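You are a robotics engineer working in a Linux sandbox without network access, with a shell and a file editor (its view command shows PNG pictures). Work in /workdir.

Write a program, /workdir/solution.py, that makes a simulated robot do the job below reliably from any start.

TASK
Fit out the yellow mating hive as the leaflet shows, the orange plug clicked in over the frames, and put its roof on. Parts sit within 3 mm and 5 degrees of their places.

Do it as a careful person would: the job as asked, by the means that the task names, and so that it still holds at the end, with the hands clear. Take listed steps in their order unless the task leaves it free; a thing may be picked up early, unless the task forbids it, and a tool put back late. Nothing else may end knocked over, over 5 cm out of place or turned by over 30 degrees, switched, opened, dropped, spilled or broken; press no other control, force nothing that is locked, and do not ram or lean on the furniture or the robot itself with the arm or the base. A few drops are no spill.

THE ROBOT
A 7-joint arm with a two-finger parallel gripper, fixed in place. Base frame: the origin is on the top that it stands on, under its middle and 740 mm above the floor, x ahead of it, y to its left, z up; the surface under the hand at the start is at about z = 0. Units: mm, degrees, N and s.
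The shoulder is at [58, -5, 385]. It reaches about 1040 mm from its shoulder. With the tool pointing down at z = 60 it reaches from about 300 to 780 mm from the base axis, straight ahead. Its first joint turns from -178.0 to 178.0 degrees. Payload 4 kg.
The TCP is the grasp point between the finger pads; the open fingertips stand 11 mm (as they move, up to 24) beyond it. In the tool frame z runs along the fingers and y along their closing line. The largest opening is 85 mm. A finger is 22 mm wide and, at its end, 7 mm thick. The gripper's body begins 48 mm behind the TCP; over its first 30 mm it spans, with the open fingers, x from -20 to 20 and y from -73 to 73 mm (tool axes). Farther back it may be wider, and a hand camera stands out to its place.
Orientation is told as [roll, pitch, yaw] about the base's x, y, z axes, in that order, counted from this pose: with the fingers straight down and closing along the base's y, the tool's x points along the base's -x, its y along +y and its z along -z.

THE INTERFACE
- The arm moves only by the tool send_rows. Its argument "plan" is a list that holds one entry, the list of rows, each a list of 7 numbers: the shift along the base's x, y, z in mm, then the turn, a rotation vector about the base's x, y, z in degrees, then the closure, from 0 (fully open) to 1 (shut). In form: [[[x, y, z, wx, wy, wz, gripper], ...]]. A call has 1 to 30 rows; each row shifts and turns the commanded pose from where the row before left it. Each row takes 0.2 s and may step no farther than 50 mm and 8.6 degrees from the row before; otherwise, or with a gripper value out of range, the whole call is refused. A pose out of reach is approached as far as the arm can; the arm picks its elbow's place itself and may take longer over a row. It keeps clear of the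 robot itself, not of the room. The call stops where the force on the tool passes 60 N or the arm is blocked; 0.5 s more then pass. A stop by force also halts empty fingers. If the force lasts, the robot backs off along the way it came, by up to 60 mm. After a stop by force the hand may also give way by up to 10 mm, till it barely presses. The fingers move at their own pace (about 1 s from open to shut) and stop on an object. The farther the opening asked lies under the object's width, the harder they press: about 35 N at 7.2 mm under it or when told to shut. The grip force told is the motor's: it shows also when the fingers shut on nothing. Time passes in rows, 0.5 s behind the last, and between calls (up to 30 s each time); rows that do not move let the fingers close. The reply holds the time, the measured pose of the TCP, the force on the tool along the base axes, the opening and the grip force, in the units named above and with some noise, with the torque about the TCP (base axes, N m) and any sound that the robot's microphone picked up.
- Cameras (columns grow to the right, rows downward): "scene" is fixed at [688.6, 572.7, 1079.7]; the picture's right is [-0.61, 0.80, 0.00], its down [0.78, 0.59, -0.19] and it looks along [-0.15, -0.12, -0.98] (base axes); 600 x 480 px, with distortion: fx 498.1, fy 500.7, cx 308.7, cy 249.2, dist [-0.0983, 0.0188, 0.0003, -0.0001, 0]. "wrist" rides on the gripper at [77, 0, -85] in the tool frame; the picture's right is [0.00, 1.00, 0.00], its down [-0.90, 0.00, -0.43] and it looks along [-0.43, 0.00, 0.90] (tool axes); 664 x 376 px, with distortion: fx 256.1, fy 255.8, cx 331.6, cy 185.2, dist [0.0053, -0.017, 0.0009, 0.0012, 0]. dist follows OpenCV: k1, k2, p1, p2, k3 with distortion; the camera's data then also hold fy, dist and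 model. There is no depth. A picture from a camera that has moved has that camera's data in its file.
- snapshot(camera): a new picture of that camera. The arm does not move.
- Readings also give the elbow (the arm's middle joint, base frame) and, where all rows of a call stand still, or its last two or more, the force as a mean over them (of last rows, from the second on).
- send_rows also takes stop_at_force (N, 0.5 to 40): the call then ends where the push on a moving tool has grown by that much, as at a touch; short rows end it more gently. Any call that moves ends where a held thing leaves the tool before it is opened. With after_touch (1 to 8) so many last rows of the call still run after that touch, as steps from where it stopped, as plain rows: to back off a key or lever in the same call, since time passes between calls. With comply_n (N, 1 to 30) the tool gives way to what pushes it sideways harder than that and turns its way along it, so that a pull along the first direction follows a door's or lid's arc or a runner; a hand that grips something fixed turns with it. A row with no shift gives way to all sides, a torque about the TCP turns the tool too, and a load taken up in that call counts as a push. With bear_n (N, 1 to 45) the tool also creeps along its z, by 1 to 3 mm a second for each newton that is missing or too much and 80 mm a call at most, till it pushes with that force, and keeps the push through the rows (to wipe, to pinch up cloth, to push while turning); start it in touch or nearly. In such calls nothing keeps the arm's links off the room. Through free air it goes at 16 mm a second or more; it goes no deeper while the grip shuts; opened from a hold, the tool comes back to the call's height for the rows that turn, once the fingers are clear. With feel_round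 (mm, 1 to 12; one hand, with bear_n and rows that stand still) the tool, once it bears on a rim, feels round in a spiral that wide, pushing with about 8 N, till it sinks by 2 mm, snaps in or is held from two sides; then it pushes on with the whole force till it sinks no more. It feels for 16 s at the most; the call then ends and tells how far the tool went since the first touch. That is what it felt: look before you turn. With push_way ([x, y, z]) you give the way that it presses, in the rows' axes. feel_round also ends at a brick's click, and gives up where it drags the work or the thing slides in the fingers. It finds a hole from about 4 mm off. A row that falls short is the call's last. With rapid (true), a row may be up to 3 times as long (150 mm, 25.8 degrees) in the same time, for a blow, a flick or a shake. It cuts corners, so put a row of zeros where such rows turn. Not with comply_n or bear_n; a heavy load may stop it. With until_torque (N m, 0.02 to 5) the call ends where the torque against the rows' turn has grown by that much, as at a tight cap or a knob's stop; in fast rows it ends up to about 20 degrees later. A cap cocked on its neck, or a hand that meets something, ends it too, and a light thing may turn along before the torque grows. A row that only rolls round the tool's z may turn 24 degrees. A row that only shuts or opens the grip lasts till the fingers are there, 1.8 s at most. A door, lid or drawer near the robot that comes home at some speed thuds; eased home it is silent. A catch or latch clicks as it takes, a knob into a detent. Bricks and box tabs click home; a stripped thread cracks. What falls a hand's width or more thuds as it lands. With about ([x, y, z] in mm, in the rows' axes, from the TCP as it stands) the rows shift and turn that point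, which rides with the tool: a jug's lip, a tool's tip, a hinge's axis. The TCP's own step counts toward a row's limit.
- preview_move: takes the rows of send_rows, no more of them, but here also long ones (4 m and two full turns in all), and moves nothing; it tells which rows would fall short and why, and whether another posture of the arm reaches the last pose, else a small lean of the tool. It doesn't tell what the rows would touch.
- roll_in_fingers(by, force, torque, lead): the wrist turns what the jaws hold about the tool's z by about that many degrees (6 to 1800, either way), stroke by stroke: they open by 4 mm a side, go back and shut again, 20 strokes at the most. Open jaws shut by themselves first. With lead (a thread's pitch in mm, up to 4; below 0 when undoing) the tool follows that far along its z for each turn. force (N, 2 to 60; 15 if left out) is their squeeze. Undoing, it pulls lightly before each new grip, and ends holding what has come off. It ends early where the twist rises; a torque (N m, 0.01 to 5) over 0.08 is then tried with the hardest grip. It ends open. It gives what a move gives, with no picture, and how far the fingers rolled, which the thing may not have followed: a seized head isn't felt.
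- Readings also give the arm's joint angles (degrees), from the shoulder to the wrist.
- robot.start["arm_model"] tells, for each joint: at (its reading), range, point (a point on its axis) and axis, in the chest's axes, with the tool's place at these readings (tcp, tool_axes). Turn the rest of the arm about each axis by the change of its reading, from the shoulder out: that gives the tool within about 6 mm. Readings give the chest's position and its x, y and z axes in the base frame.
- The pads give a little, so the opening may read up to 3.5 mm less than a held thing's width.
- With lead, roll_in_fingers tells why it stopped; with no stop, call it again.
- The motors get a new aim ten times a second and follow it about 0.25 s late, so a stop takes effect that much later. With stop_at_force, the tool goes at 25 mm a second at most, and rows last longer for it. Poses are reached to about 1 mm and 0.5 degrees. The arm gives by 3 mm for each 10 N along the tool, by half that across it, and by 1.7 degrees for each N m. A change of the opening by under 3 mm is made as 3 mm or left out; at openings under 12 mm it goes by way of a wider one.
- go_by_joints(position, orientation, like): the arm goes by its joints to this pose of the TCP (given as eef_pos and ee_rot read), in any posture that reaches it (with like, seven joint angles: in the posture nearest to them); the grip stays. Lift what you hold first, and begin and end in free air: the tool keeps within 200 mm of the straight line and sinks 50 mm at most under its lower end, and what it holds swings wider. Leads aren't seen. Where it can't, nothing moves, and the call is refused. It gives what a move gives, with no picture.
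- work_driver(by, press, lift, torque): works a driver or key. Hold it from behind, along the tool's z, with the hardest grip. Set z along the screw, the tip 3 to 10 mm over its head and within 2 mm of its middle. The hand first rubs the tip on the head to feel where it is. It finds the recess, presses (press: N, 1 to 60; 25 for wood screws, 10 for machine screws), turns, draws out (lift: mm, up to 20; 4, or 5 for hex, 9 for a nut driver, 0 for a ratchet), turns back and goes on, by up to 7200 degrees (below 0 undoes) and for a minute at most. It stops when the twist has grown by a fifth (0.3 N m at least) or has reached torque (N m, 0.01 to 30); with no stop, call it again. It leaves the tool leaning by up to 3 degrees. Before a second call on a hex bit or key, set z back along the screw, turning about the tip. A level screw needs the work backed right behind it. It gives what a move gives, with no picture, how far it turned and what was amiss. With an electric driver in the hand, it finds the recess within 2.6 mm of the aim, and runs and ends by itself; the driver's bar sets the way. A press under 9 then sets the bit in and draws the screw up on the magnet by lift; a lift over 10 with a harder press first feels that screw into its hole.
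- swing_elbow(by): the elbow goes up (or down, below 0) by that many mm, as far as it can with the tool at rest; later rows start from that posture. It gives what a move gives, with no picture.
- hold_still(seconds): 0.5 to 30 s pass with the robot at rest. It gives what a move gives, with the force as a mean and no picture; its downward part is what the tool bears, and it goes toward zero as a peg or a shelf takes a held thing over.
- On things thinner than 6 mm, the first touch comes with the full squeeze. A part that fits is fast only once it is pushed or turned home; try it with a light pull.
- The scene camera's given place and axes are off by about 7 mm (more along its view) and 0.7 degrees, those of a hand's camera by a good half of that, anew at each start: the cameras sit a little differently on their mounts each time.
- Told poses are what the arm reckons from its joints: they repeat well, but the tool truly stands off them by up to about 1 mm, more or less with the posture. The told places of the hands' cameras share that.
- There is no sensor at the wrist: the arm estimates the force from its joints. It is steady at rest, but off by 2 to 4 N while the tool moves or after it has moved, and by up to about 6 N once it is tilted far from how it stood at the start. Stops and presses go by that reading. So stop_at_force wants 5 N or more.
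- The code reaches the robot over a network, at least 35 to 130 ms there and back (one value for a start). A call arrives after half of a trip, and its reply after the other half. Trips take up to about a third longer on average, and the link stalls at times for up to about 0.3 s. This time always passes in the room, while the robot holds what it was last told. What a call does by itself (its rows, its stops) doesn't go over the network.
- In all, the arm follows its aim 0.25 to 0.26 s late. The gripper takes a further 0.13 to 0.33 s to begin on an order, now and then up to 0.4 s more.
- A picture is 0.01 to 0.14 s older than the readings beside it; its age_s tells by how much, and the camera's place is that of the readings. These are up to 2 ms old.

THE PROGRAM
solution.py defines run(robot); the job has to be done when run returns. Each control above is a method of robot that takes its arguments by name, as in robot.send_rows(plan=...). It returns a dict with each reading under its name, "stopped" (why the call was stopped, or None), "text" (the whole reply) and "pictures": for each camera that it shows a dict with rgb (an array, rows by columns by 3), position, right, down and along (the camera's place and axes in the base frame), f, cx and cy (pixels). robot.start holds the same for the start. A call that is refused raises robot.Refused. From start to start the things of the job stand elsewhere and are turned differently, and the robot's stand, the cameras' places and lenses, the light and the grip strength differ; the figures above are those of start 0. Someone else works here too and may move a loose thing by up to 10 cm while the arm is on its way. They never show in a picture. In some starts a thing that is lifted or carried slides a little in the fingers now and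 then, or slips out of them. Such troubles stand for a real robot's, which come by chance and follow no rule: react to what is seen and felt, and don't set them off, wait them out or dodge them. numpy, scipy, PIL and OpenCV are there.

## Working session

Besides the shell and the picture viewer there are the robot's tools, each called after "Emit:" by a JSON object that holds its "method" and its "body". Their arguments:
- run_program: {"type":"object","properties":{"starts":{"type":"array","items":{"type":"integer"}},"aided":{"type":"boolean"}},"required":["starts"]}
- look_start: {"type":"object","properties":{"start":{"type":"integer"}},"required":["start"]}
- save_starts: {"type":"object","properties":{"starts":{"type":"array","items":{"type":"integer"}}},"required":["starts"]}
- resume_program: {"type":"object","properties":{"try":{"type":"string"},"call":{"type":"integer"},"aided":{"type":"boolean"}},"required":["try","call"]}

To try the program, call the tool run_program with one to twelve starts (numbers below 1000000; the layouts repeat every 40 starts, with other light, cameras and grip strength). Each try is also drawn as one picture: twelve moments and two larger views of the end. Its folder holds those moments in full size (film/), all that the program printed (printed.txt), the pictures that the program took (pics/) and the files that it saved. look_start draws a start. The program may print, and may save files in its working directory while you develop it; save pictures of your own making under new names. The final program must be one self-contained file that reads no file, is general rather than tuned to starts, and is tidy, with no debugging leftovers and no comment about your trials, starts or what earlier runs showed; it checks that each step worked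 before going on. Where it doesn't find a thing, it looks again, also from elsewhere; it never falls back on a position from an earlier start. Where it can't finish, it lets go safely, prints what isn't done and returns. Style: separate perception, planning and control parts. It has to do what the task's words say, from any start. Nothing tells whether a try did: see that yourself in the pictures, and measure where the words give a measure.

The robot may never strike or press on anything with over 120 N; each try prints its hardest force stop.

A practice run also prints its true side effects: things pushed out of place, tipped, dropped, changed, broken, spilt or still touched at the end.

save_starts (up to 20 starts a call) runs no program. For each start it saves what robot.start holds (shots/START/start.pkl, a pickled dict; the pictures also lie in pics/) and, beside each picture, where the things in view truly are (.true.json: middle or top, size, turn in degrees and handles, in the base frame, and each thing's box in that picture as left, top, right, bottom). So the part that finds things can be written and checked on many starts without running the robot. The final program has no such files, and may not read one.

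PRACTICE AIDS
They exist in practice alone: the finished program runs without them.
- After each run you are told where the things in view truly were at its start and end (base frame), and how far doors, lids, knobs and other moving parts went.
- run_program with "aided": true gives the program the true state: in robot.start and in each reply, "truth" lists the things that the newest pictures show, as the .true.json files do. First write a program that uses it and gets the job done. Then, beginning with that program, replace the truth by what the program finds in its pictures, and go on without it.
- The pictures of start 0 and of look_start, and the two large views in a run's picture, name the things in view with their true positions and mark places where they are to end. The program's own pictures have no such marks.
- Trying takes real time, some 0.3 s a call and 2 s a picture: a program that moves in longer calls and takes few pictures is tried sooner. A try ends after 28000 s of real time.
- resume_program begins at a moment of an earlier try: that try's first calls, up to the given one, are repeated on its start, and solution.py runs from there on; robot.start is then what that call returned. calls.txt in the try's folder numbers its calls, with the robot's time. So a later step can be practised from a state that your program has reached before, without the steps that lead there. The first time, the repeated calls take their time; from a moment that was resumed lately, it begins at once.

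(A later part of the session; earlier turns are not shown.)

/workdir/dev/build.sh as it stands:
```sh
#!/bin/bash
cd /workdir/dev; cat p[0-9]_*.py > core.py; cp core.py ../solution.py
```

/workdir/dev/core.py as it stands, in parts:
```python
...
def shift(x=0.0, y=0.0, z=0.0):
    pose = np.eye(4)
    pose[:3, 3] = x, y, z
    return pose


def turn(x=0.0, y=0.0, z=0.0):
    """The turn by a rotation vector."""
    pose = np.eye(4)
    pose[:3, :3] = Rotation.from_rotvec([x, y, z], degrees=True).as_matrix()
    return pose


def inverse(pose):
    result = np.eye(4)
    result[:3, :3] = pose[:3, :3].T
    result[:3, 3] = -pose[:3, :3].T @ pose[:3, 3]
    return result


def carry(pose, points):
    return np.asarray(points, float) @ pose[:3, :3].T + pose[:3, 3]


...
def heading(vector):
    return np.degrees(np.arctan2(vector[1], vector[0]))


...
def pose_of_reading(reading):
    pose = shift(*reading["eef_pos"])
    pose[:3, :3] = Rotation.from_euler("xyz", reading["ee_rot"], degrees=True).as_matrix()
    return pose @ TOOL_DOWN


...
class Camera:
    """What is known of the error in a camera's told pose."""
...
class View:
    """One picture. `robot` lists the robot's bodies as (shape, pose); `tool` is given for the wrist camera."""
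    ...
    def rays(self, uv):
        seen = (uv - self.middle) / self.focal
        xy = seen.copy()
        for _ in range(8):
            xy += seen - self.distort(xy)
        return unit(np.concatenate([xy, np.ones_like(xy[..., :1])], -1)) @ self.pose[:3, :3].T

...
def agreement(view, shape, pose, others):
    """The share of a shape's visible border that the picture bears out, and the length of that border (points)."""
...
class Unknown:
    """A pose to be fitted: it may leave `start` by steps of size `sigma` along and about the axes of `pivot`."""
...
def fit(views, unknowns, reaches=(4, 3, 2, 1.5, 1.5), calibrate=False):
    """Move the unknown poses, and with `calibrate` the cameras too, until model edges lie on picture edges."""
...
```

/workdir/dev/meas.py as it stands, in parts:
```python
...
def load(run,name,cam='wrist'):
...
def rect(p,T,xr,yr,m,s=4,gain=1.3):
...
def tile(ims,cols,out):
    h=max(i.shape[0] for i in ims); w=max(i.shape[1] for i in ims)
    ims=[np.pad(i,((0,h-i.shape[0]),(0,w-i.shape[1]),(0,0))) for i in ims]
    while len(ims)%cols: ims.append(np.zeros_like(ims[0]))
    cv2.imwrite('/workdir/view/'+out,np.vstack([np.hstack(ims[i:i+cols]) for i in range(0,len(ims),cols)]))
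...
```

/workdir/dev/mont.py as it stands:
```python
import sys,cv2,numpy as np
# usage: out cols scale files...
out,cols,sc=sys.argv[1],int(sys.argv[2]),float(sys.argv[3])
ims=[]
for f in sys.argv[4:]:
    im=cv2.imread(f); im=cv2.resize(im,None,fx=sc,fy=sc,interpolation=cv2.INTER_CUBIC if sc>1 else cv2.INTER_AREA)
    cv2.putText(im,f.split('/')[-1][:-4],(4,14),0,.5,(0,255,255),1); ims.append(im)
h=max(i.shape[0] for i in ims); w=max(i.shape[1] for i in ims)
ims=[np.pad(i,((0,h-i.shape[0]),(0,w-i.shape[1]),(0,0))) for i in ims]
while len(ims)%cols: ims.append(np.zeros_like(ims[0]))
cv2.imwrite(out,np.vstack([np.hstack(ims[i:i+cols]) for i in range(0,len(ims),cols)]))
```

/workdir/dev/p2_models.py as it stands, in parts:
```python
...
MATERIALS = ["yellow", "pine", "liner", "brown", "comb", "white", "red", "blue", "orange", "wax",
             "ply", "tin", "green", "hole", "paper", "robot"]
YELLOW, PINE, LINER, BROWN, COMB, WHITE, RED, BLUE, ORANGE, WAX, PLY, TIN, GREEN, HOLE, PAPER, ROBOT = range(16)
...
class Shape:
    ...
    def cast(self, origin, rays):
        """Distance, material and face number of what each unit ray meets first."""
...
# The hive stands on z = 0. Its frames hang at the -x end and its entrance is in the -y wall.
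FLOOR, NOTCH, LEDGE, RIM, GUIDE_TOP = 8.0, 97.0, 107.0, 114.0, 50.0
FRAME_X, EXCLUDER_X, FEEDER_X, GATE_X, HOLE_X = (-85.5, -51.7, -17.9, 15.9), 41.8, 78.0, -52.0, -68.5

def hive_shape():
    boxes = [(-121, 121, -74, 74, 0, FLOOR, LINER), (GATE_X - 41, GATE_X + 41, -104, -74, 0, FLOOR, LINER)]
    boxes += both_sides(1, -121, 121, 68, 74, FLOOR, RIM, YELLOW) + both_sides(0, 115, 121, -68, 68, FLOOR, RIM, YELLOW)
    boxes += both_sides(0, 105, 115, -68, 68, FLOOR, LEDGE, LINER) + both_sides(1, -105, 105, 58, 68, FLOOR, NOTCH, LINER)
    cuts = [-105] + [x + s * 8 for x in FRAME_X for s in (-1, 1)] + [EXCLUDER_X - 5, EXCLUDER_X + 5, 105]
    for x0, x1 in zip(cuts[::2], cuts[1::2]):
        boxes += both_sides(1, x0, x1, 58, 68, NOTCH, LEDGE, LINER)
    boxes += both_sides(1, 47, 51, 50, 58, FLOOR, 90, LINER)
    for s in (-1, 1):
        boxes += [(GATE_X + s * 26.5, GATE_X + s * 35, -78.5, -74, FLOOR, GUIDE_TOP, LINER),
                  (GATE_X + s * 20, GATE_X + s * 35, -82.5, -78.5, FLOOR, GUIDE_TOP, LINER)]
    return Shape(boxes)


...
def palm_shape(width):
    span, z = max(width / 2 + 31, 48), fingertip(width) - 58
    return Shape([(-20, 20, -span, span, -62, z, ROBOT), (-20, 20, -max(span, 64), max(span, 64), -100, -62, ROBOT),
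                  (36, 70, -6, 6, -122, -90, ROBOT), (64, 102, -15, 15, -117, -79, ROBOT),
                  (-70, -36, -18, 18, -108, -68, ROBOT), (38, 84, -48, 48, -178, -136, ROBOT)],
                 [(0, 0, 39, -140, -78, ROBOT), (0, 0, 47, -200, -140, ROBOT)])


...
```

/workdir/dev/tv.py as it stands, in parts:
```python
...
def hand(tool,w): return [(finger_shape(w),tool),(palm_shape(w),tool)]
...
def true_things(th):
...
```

View /workdir/view/a.png

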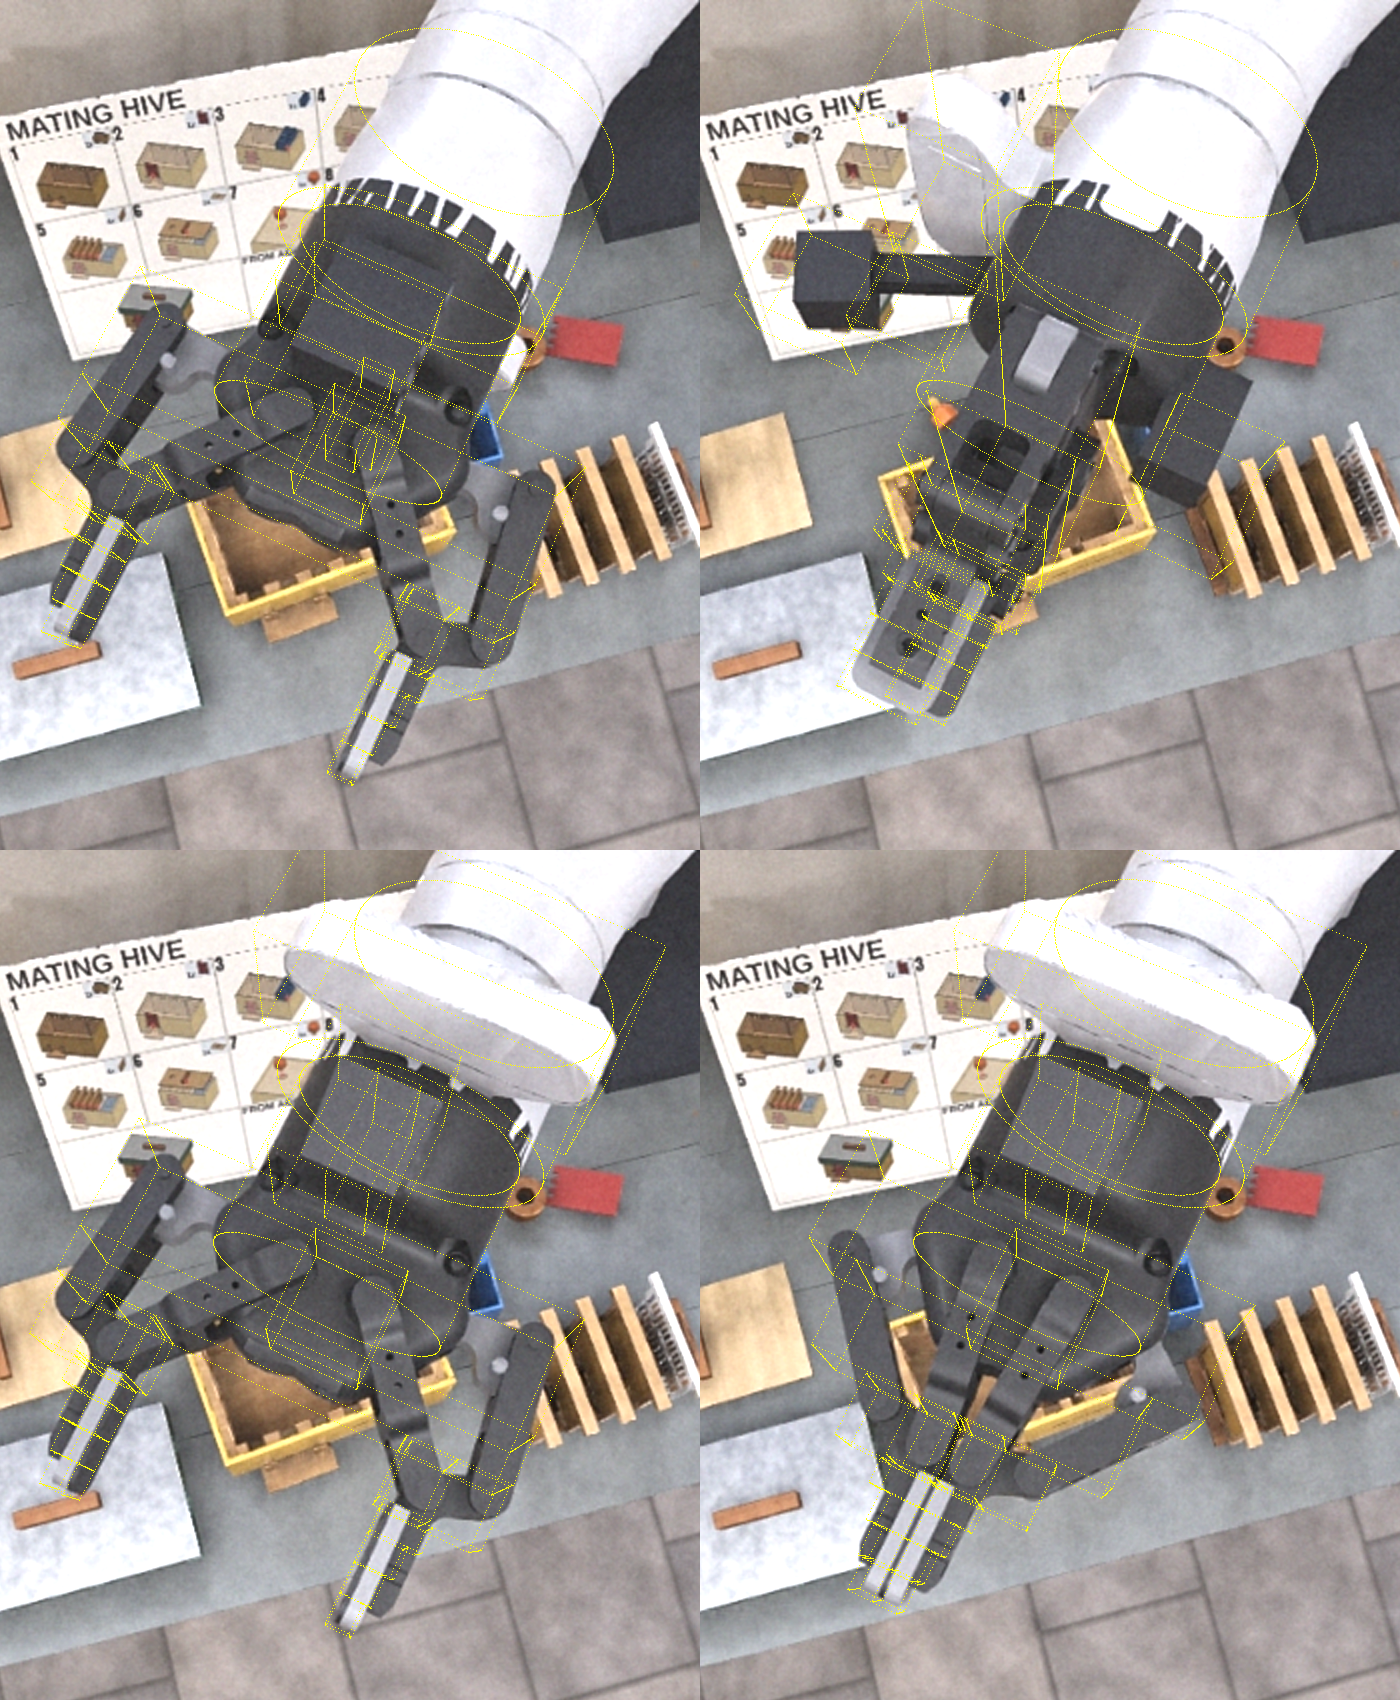

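View /workdir/view/b.png

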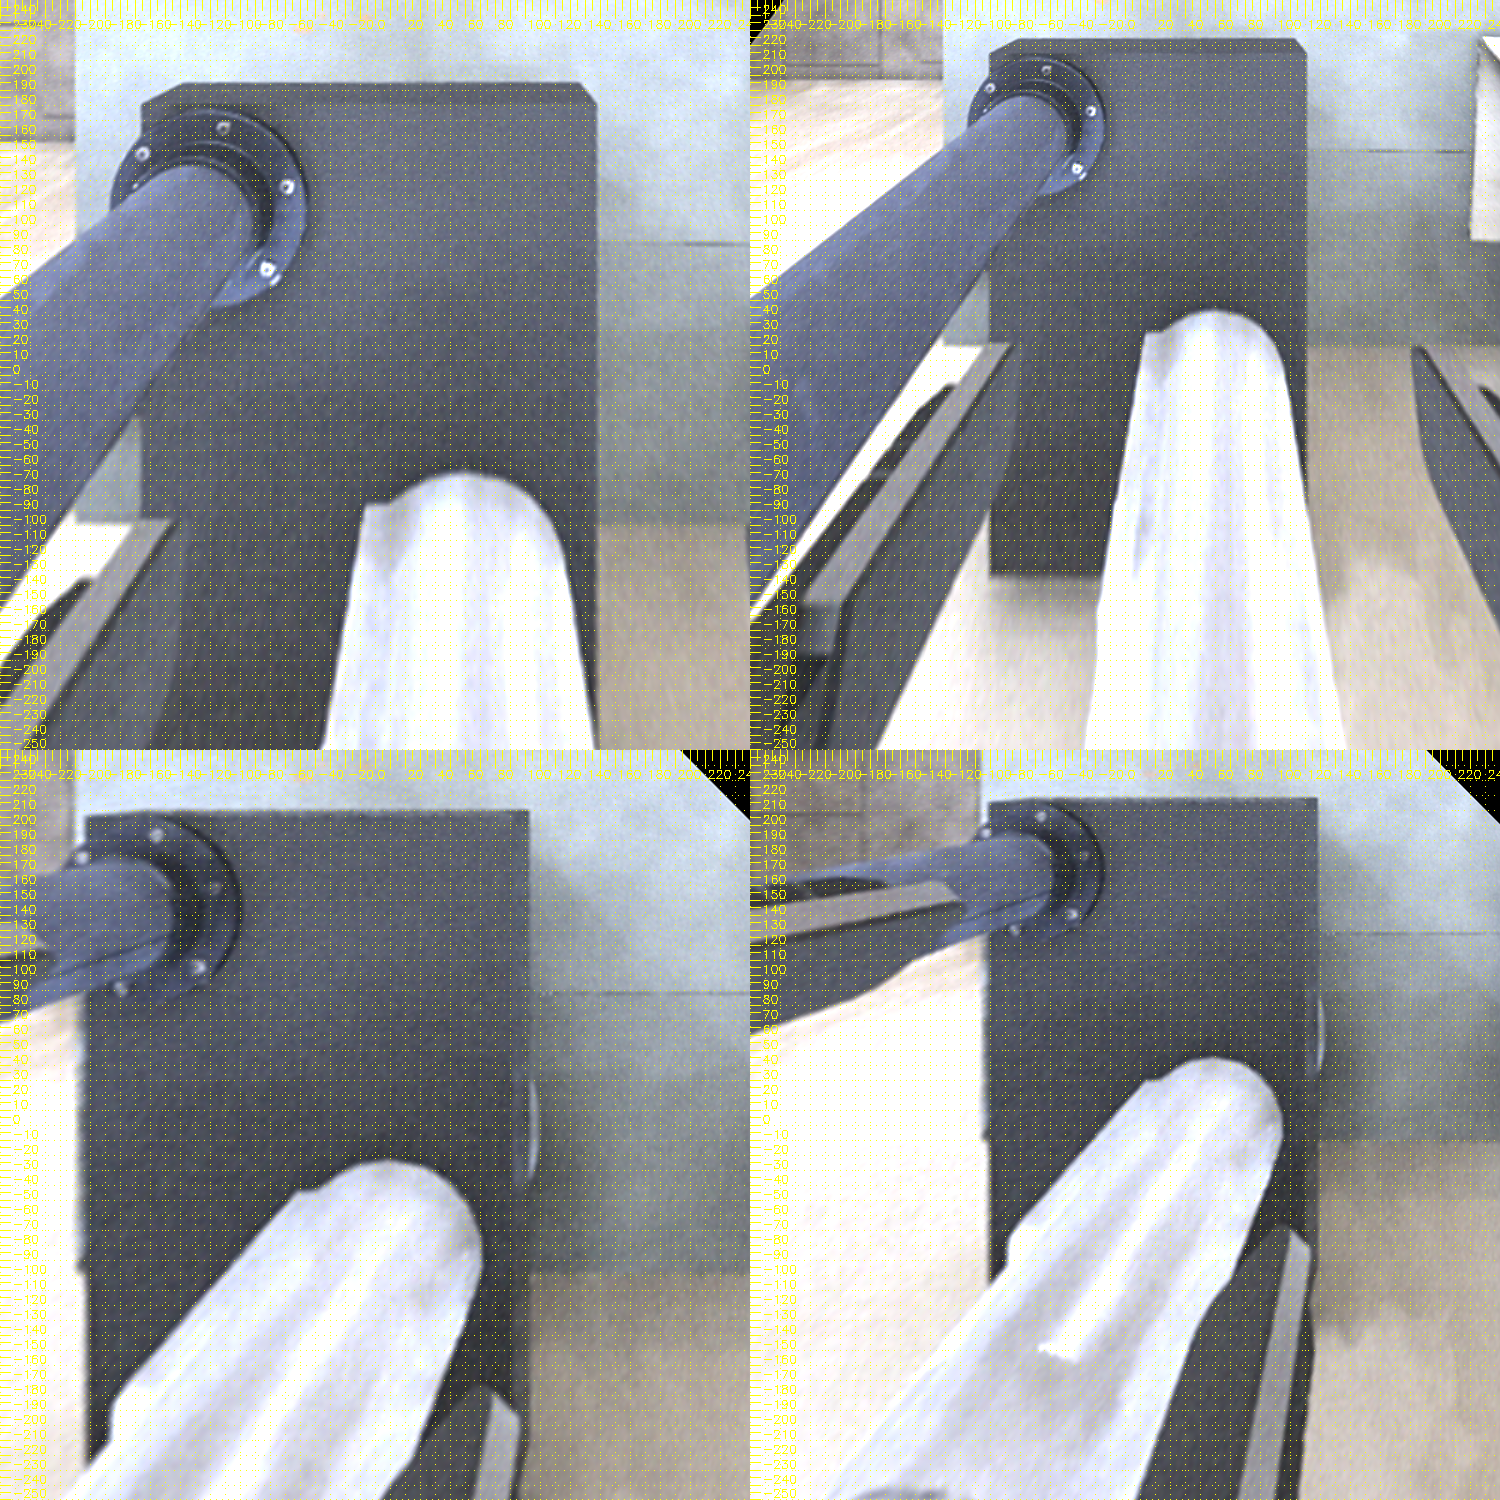

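```bash
cd /workdir/dev; cat > t3.py <<'E'
from tv import *
poses,cerr,wob=pickle.load(open('s1.pkl','rb'))
H=dict(poses)['hive']
ims=[]
for run,n in ((A,'hive4'),(A,'hive5'),(A,'hive3'),(B,'hive6'),(B,'hive3'),(B,'hive1')):
    p=meas.load(run,n); m=cerr+wob.get(p['name'],0)
    print(n,carry(inverse(H),p['T'][:3,3]))
    ims.append(meas.rect(p,H@shift(0,-81,0)@turn(x=90),(-100,-5),(-10,75),m,s=6,gain=1.8))
meas.tile(ims,3,'a.png')
E
python t3.py
```

```text
hive4 [ -49.4  -187.71  247.05]
hive5 [ -50.69 -113.82  267.62]
hive3 [  1.49 -14.51 338.61]
hive6 [  34.3  -153.63  246.41]
hive3 [-31.71 -16.72 292.07]
hive1 [ -0.92  20.55 295.98]
```

View /workdir/view/a.png

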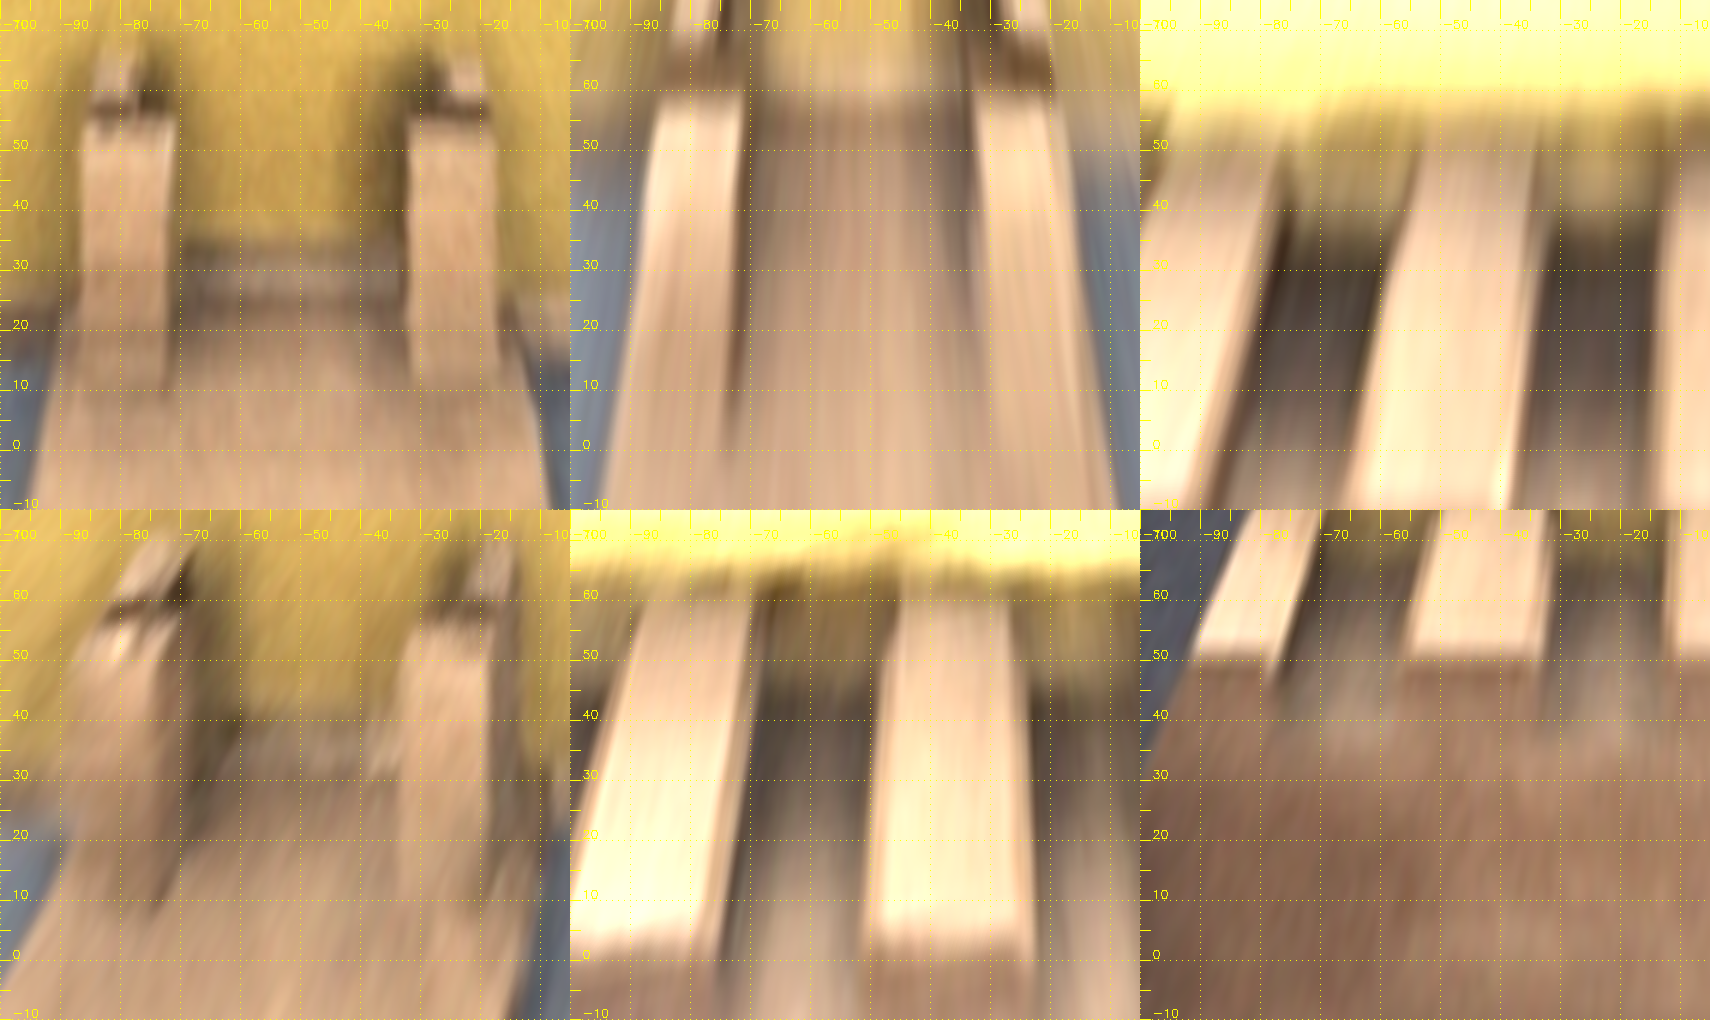

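```bash
cd /workdir/dev; python - <<'E'
import re
s=open('p2_models.py').read()
s=s.replace("FLOOR, NOTCH, LEDGE, RIM, GUIDE_TOP = 8.0, 97.0, 107.0, 114.0, 50.0","FLOOR, NOTCH, LEDGE, RIM, GUIDE_TOP = 10.0, 97.0, 107.0, 114.0, 52.0")
s=s.replace("41.8, 78.0, -52.0, -68.5","41.8, 78.0, -51.8, -68.5")
s=s.replace("(GATE_X - 41, GATE_X + 41,","(GATE_X - 40, GATE_X + 40,")
s=s.replace("GATE_X + s * 35","GATE_X + s * 34.5")
s=s.replace("(36, 70, -6, 6, -122, -90, ROBOT), (64, 102, -15, 15, -117, -79, ROBOT),\n                  (-70, -36, -18, 18, -108, -68, ROBOT), (38, 84, -48, 48, -178, -136, ROBOT)]","(36, 70, -6, 6, -128, -94, ROBOT), (64, 101, -15, 15, -121, -80, ROBOT),\n                  (-64, -36, -18, 18, -128, -82, ROBOT), (38, 80, -47, 47, -172, -138, ROBOT)]")
open('p2_models.py','w').write(s)
E
./build.sh
cat >> tv.py <<'E'
def shot(i,camname='scene'):
    r=pickle.load(open(f'/workdir/shots/{i}/start.pkl','rb')); p=r['pictures'][camname]; tool=pose_of_reading(r)
    cam=Camera([7,7,10,.7,.7,.7] if camname=='scene' else [3,3,3,.4,.4,.4])
    v=View(p,cam,hand(tool,85) if camname=='scene' else hand(tool,85)[:1],tool if camname=='wrist' else None); v.rgb=p['rgb']; v.r=r
    return v,true_things(json.load(open(f'/workdir/shots/{i}/pics/000_{camname}.true.json'))['things'])
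E
cat > t4.py <<'E'
from tv import *
stats={}; errs={}
for i in range(40):
    v,th=shot(i)
    B_=[(s,P) for n,s,P in th]
    U=[Unknown(s,P,shift(*P[:3,3]),[.5,.5,.1,.05,.05,.5],[b for b in B_ if b[1] is not P]) for n,s,P in th if n in('hive','roof','board','feeder','frame','gate')]
    fit([v],U,reaches=(12,10,8,6,4,3,2),calibrate=True); errs[i]=v.camera.error
    ag=[round(agreement(v,u.shape,u.pose,u.others+v.robot)[0],2) for u in U]
    uv=np.stack(np.meshgrid(np.arange(600.),np.arange(480.)),-1).reshape(-1,2)
    d,m,f,b=v.cast(B_+v.robot,v.rays(uv)); m=m.reshape(480,600)
    for k in range(15):
        mask=cv2.erode((m==k).astype(np.uint8),np.ones((3,3) if k not in(WHITE,) else (2,2),np.uint8))>0
        if mask.sum()>5:
            h,s,val=[a[mask] for a in v.hsv]; h=(h+60)%360-60
            stats.setdefault(k,[]).append([np.percentile(a,[15,50,85]) for a in (h,s,val/v.level)])
    print(i,v.camera.error.round(1),round(v.level,2),min(ag),np.median(ag))
pickle.dump(errs,open('sceneerr.pkl','wb'))
for k in sorted(stats):
    a=np.array(stats[k]); print(MATERIALS[k],len(a),*[f'{n}: lo {np.percentile(a[:,j,0],10):.2f} med {np.percentile(a[:,j,1],[0,50,100]).round(2)} hi {np.percentile(a[:,j,2],90):.2f} |' for j,n in enumerate('hsv')])
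E
python t4.py
```

```text
0 [  2.3 -11.2   1.7   0.    0.    0.4] 0.44 0.8 0.88
1 [ 8.5 -3.8  8.4 -0.4 -0.4 -0.6] 0.38 0.7 0.82
2 [-4.5  0.1  5.2  0.  -0.5 -0.1] 0.51 0.59 0.85
3 [-3.1 -2.2 -6.4 -0.5  0.   0.3] 0.51 0.73 0.85
4 [ 2.5 -4.8  7.9 -0.2 -0.4 -0.8] 0.43 0.86 0.92
5 [-3.2  2.5  2.3 -0.1  0.3 -0.1] 0.42 0.83 0.89
6 [ 5.7 -3.6  5.3 -0.2  0.   0.4] 0.45 0.59 0.87
7 [  2.5  -3.9 -13.4  -0.5  -0.1  -0.8] 0.51 0.76 0.9
8 [ 6.4  2.2 -9.7  0.5  0.2 -0.6] 0.48 0.8 0.96
9 [ 23.9 -40.   11.4  -1.4  -0.2   0.8] 0.51 0.17 0.62
10 [ 3.4 -4.2  6.9 -0.5  0.1  0.2] 0.42 0.83 0.94
11 [ 1.4 -1.7  6.7  0.3  0.4  0.4] 0.49 0.85 0.97
12 [  7.2 -15.8 -11.   -0.1  -0.6   0.3] 0.43 0.84 0.96
13 [ 0.3  0.1  5.1 -0.1  0.6 -0.7] 0.44 0.89 0.93
14 [ 1.3 -1.7  1.1 -0.  -0.4 -0.2] 0.43 0.73 0.95
15 [ 6.4 -0.7  0.5 -0.4 -0.5  0.6] 0.43 0.65 0.87
16 [ -5.5 -11.7  -0.6  -0.4  -0.3   0.2] 0.4 0.78 0.85
17 [ 2.3 -8.3 -3.9  0.1  0.4 -0.1] 0.53 0.68 0.87
18 [ -6.2  -8.  -12.   -0.4   0.3  -1.1] 0.51 0.72 0.86
19 [ 9.9 -4.4  5.8  0.1  0.2  0. ] 0.45 0.68 0.8
20 [ 9.4 -3.6 -0.8  0.2 -0.3  0.2] 0.53 0.86 0.98
21 [ 8.6 -2.9 -3.6 -0.2  0.  -0.2] 0.41 0.81 0.9
22 [ 4.4 -4.6 -4.2 -0.5 -0.1 -0.1] 0.42 0.73 0.85
23 [ 0.9  1.2  7.6 -0.  -0.3  0.6] 0.52 0.77 0.89
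24 [ 8.4 -0.2  5.3  0.3  0.4  1. ] 0.53 0.79 0.95
25 [ 2.5 -2.1  4.  -0.2 -0.3 -0.4] 0.52 0.66 0.87
26 [-2.  -7.4 -4.2  0.  -0.2 -0.1] 0.51 0.83 0.94
27 [ 7.3 -6.3  0.1  0.2 -0.9 -1. ] 0.45 0.75 0.81
28 [ 9.1 -6.2  3.2 -0.5  0.1  0.4] 0.47 0.83 0.9
29 [ 7.3 -1.4 -0.3  0.3  0.1 -0.3] 0.41 0.73 0.92
30 [ 0.5 -2.9  8.9 -1.2 -0.3 -0.5] 0.5 0.72 0.86
31 [-1.3 -4.4 -6.9  0.7 -0.6 -0.1] 0.5 0.8 0.89
32 [  1.4  -5.1 -11.9  -0.2  -0.3   0. ] 0.56 0.76 0.96
33 [ 5.6  0.3 -6.8  0.  -0.2  0.2] 0.54 0.7 0.86
34 [ 8.9 -6.6 -3.6 -1.1  0.   0.1] 0.41 0.61 0.81
35 [-0.4 -8.2  8.3 -0.5  0.4 -0.2] 0.45 0.66 0.82
36 [-0.4 -5.2 -6.8 -0.7  0.4 -0.2] 0.49 0.75 0.88
37 [ 5.6  4.1 -4.9 -0.3  0.3 -0. ] 0.51 0.83 0.94
38 [-4.9  4.6  3.4 -0.6  0.1  1.2] 0.43 0.71 0.91
39 [ 2.4 -9.6 11.5 -0.3  0.8 -0.2] 0.49 0.78 0.86
yellow 40 h: lo 39.94 med [40.56 43.43 49.2 ] hi 48.11 | s: lo 0.40 med [0.38 0.49 0.6 ] hi 0.58 | v: lo 0.97 med [0.99 1.24 1.55] hi 1.65 |
pine 40 h: lo 33.47 med [33.74 36.85 39.9 ] hi 40.74 | s: lo 0.25 med [0.25 0.31 0.39] hi 0.37 | v: lo 1.12 med [0.82 1.49 1.64] hi 1.64 |
liner 40 h: lo 27.88 med [28.07 30.69 32.78] hi 34.07 | s: lo 0.36 med [0.38 0.41 0.47] hi 0.49 | v: lo 0.66 med [0.85 0.95 1.07] hi 1.21 |
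brown 40 h: lo 20.33 med [22.51 24.53 26.55] hi 27.34 | s: lo 0.28 med [0.34 0.41 0.47] hi 0.49 | v: lo 0.41 med [0.55 0.91 1.12] hi 1.27 |
comb 31 h: lo 28.80 med [30.39 31.93 36.23] hi 35.70 | s: lo 0.40 med [0.43 0.5  0.62] hi 0.59 | v: lo 0.45 med [0.51 0.57 0.92] hi 0.87 |
white 40 h: lo 32.81 med [ 52.26 202.71 213.98] hi 214.45 | s: lo 0.02 med [0.02 0.05 0.09] hi 0.09 | v: lo 1.05 med [1.08 1.69 1.96] hi 2.02 |
red 39 h: lo -0.68 med [ -1.11   2.01 196.74] hi 4.01 | s: lo 0.46 med [0.07 0.54 0.65] hi 0.61 | v: lo 1.12 med [0.93 1.32 1.59] hi 1.49 |
blue 40 h: lo 212.66 med [213.76 214.94 216.41] hi 217.45 | s: lo 0.42 med [0.45 0.52 0.57] hi 0.60 | v: lo 0.43 med [0.62 0.78 1.08] hi 1.14 |
orange 38 h: lo 21.77 med [ 22.13  25.05 134.  ] hi 29.40 | s: lo 0.51 med [0.06 0.59 0.65] hi 0.66 | v: lo 0.94 med [0.98 1.4  1.71] hi 1.67 |
wax 15 h: lo 37.09 med [37.96 41.7  42.92] hi 43.43 | s: lo 0.38 med [0.4  0.46 0.49] hi 0.52 | v: lo 1.12 med [1.16 1.46 1.62] hi 1.61 |
ply 40 h: lo 35.26 med [35.81 39.   44.15] hi 43.61 | s: lo 0.20 med [0.21 0.27 0.34] hi 0.32 | v: lo 1.12 med [1.18 1.36 1.51] hi 1.57 |
tin 40 h: lo 205.43 med [149.17 211.56 227.56] hi 219.08 | s: lo 0.08 med [0.01 0.1  0.15] hi 0.13 | v: lo 1.15 med [1.15 1.35 1.53] hi 1.64 |
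green 23 h: lo 130.46 med [116.29 153.6  165.98] hi 167.63 | s: lo 0.12 med [0.11 0.18 0.25] hi 0.23 | v: lo 0.41 med [0.47 0.56 0.71] hi 0.70 |
hole 39 h: lo 18.75 med [ 21.81  40.08 157.47] hi 174.39 | s: lo 0.03 med [0.05 0.12 0.44] hi 0.49 | v: lo 0.31 med [0.36 0.55 0.69] hi 0.70 |
paper 29 h: lo 30.48 med [ 35.39  80.61 197.45] hi 205.15 | s: lo 0.01 med [0.02 0.03 0.11] hi 0.23 | v: lo 0.75 med [1.01 1.37 1.59] hi 1.64 |
```

```bash
cd /workdir/dev; cat > t5.py <<'E'
from tv import *
S=np.array([60,0])
for i in range(40):
    th={t['name'].split()[-1]:t for t in json.load(open(f'../shots/{i}/pics/000_scene.true.json'))['things']}
    out=f'{i:2d}'
    for n in ('hive','roof','board','feeder','gate','plug','excluder','leaflet'):
        if n not in th: out+=f' | {n[:2]} ---          '; continue
        c=np.array(th[n]['centre'][:2])-S
        out+=f" | {n[:2]} {np.linalg.norm(c):4.0f} {heading(c):4.0f} {(th[n]['yaw']-heading(c)+180)%360-180:4.0f}"
    print(out)
E
python t5.py; python mont.py ../view/a.png 4 0.8 $(for i in 2 5 9 12 17 18 24 27 31 33 36 38; do cp ../shots/$i/pics/000_scene.png /tmp/s$i.png; echo /tmp/s$i.png; done)
```

```text
 0 | hi  668   41   69 | ro  955   29  -30 | bo  803   19  -19 | fe  444   30 -157 | ga  391   52  117 | pl  461   47 -127 | ex  528   73  102 | le  497    5  175
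 1 | hi  631   45  141 | ro  903   34  147 | bo  843   22  160 | fe  459   54  -55 | ga  318   72  168 | pl  576   30   85 | ex  507   80  104 | le  466   11  166
 2 | hi  687   51  128 | ro  926   36  142 | bo  803   26  -28 | fe  359   77  105 | ga  453   54  -96 | pl  591   39  -74 | ex  564   83   94 | le  577   12  168
 3 | hi  503   -9    9 | ro  822  -14  149 | bo  787  -32 -103 | fe  349   65   27 | ga  605   15  -64 | pl  324   33 -110 | ex  475   39   96 | le  328  -45 -177
 4 | hi  631   48  130 | ro  900   35  151 | bo  779   23  157 | fe  466   64   -6 | ga  598   96  149 | pl  441   44  -37 | ex  555   85   98 | le  514   13  168
 5 | hi  577   42 -128 | ro  909   33  147 | bo  800   21  142 | fe  482   95  178 | ga  367   60 -142 | pl  393   43  137 | ex  489   78  114 | le  387   11  173
 6 | hi  549   40 -122 | ro  931   34  142 | bo  770   24  -45 | fe  357   83    3 | ga  465   60   14 | pl  360   46   61 | ex  530   85  106 | le ---          
 7 | hi  570   -7 -126 | ro  857  -14  152 | bo  798  -28   -5 | fe  330   30    7 | ga  467   54  165 | pl  229   30   57 | ex  471   30  105 | le  322  -42 -173
 8 | hi  651   40  -47 | ro  921   32  145 | bo  870   13 -110 | fe  425   56   26 | ga  262   74   -4 | pl  441   35   92 | ex  516   76  101 | le  410    5 -168
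 9 | hi  549   40  -40 | ro  867   36  143 | bo  798   18 -108 | fe  711   52   72 | ga  493   98  -79 | pl  409   69  168 | ex  553   81   97 | le  402   10  163
10 | hi  568  -50  -36 | ro  901  -58  145 | bo  771  -75   57 | fe  380  -29 -174 | ga  388    1 -154 | pl  424  -62 -121 | ex  517  -12   97 | le  414  -86  172
11 | hi  616   45  -36 | ro  871   31  153 | bo  768   18  -20 | fe  365   49  133 | ga  575   84 -175 | pl  445   37 -111 | ex  486   84   79 | le  354   10  179
12 | hi  567   42  -30 | ro  920   35  151 | bo  738   15  -83 | fe  398   54  125 | ga  492  100  -12 | pl  325   80 -175 | ex  555   82  100 | le ---          
13 | hi  576   50   42 | ro  847   35  150 | bo  797   15   72 | fe  438   65   33 | ga  588   95   12 | pl  475   30   67 | ex  529   86  103 | le  449    8  177
14 | hi  563    2  -31 | ro  847  -16  146 | bo  789  -31   -7 | fe  271   41   15 | ga  354   -1 -103 | pl  439  -12  175 | ex  453   44   70 | le ---          
15 | hi  647   47  138 | ro  905   37  139 | bo  862   19  -81 | fe  446   47 -135 | ga  244   79    2 | pl  400   76 -170 | ex  555   79  103 | le  412   11  161
16 | hi  628   51  153 | ro  891   36  138 | bo  745   25  155 | fe  490   36 -103 | ga  397   89 -154 | pl  455   71  144 | ex  547   88   95 | le  477   14  162
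17 | hi  681   -4  171 | ro  937  -18  155 | bo  839  -29  168 | fe  431  -17  -15 | ga  337   16   72 | pl  283  -40  -89 | ex  463   31  105 | le ---          
18 | hi  694   46   50 | ro  912   36  139 | bo  826   20 -137 | fe  465   53  -81 | ga  549   94   81 | pl  524   37 -140 | ex  550   77   96 | le  439   11  165
19 | hi  599   49  -38 | ro  833   35  145 | bo  836   20  165 | fe  412   40   17 | ga  543   90  -72 | pl  443   97  -74 | ex  451   82   97 | le  355    9  177
20 | hi  577  -52  154 | ro  880  -60  150 | bo  829  -76   16 | fe  274   -3  -73 | ga  527    4   18 | pl  419    2  151 | ex  483  -12  108 | le  414  -85  172
21 | hi  585   44  120 | ro  881   30  -33 | bo  792   14   41 | fe  341   31 -117 | ga  276   73   16 | pl  341   84    2 | ex  446   83  105 | le ---          
22 | hi  541   -9 -144 | ro  877  -14  149 | bo  786  -26  -17 | fe  315   23   30 | ga  397    6  157 | pl  319   54   47 | ex  472   38   95 | le  336  -42  173
23 | hi  618   40 -132 | ro  920   34  145 | bo  802   24  158 | fe  450   61   51 | ga  281   83   79 | pl  545   51  -32 | ex  530   79  107 | le ---          
24 | hi  517   11   99 | ro  772  -10  146 | bo  702  -30   51 | fe  331   -4  147 | ga  464   73  -54 | pl  315   36  -95 | ex  450   51   84 | le  304  -42  171
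25 | hi  653   47   41 | ro  940   34  143 | bo  833   23  175 | fe  313   74  -93 | ga  471   57 -115 | pl  614   60  155 | ex  567   82   97 | le  524    8  173
26 | hi  709   44  141 | ro  971   34  146 | bo  787   15  174 | fe  298   83  131 | ga  454   62  -18 | pl  560   31  176 | ex  589   72   99 | le  385   14  162
27 | hi  647   50  137 | ro  879   36  154 | bo  833   21  160 | fe  453   42  -36 | ga  279   71  118 | pl  653   28  -56 | ex  497   85  107 | le ---          
28 | hi  492    8  132 | ro  790  -11  142 | bo  649  -24  155 | fe  322   36   38 | ga ---           | pl  423   65  -32 | ex  459   51   84 | le ---          
29 | hi  596   41  -32 | ro  928   35  141 | bo  907   17   73 | fe  404   71   -2 | ga  670   57  177 | pl  398   37 -130 | ex  551   87   77 | le  393   10  164
30 | hi  688   43  132 | ro  981   32  151 | bo  858   14 -120 | fe  476   36 -175 | ga  360   84   11 | pl  306   59 -123 | ex  505   77  121 | le  436   12  171
31 | hi  583  -41  137 | ro  861  -56  148 | bo  838  -74  112 | fe  459  -62  -68 | ga  541  -25  -62 | pl  373   -9   51 | ex  475   -2   98 | le  413  -89 -179
32 | hi  606   53  135 | ro  847   40  -35 | bo  726   25  -19 | fe  522  105 -110 | ga  392   93  129 | pl  413   66   27 | ex  548   89   95 | le  377   13  160
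33 | hi  559  -22   -4 | ro  920  -23  164 | bo  885  -36   -2 | fe  251    9   41 | ga  589    1  -58 | pl  384   37  162 | ex  405   22  106 | le  403  -59 -160
34 | hi  559   40  140 | ro  857   34  147 | bo  811   18 -103 | fe  416   57  147 | ga  606   57  150 | pl  264   68  150 | ex  495   85   98 | le  456    8  164
35 | hi  649   42   53 | ro  958   33  144 | bo  882   23  160 | fe  456   63 -162 | ga  655   59  129 | pl  392   38   24 | ex  557   81   92 | le ---          
36 | hi  609   40 -108 | ro  932   35  154 | bo  782   17  -17 | fe  415   71 -172 | ga  330   91  165 | pl  413   51  149 | ex  527   86   93 | le ---          
37 | hi  658   49  -32 | ro  900   32  149 | bo  819   14  -95 | fe  611   29   50 | ga  455   70 -138 | pl  370   88  -50 | ex  566   84   90 | le ---          
38 | hi  679   48 -126 | ro  897   36  -39 | bo  751   18  -55 | fe  405   43 -157 | ga  293  102    3 | pl  437   65   62 | ex  546   86   84 | le  340   12  160
39 | hi  660   47  144 | ro  941   34  155 | bo  835   15   75 | fe  410   49 -147 | ga  356   76 -117 | pl  562   33 -160 | ex  501   80  111 | le  491   10  176
```

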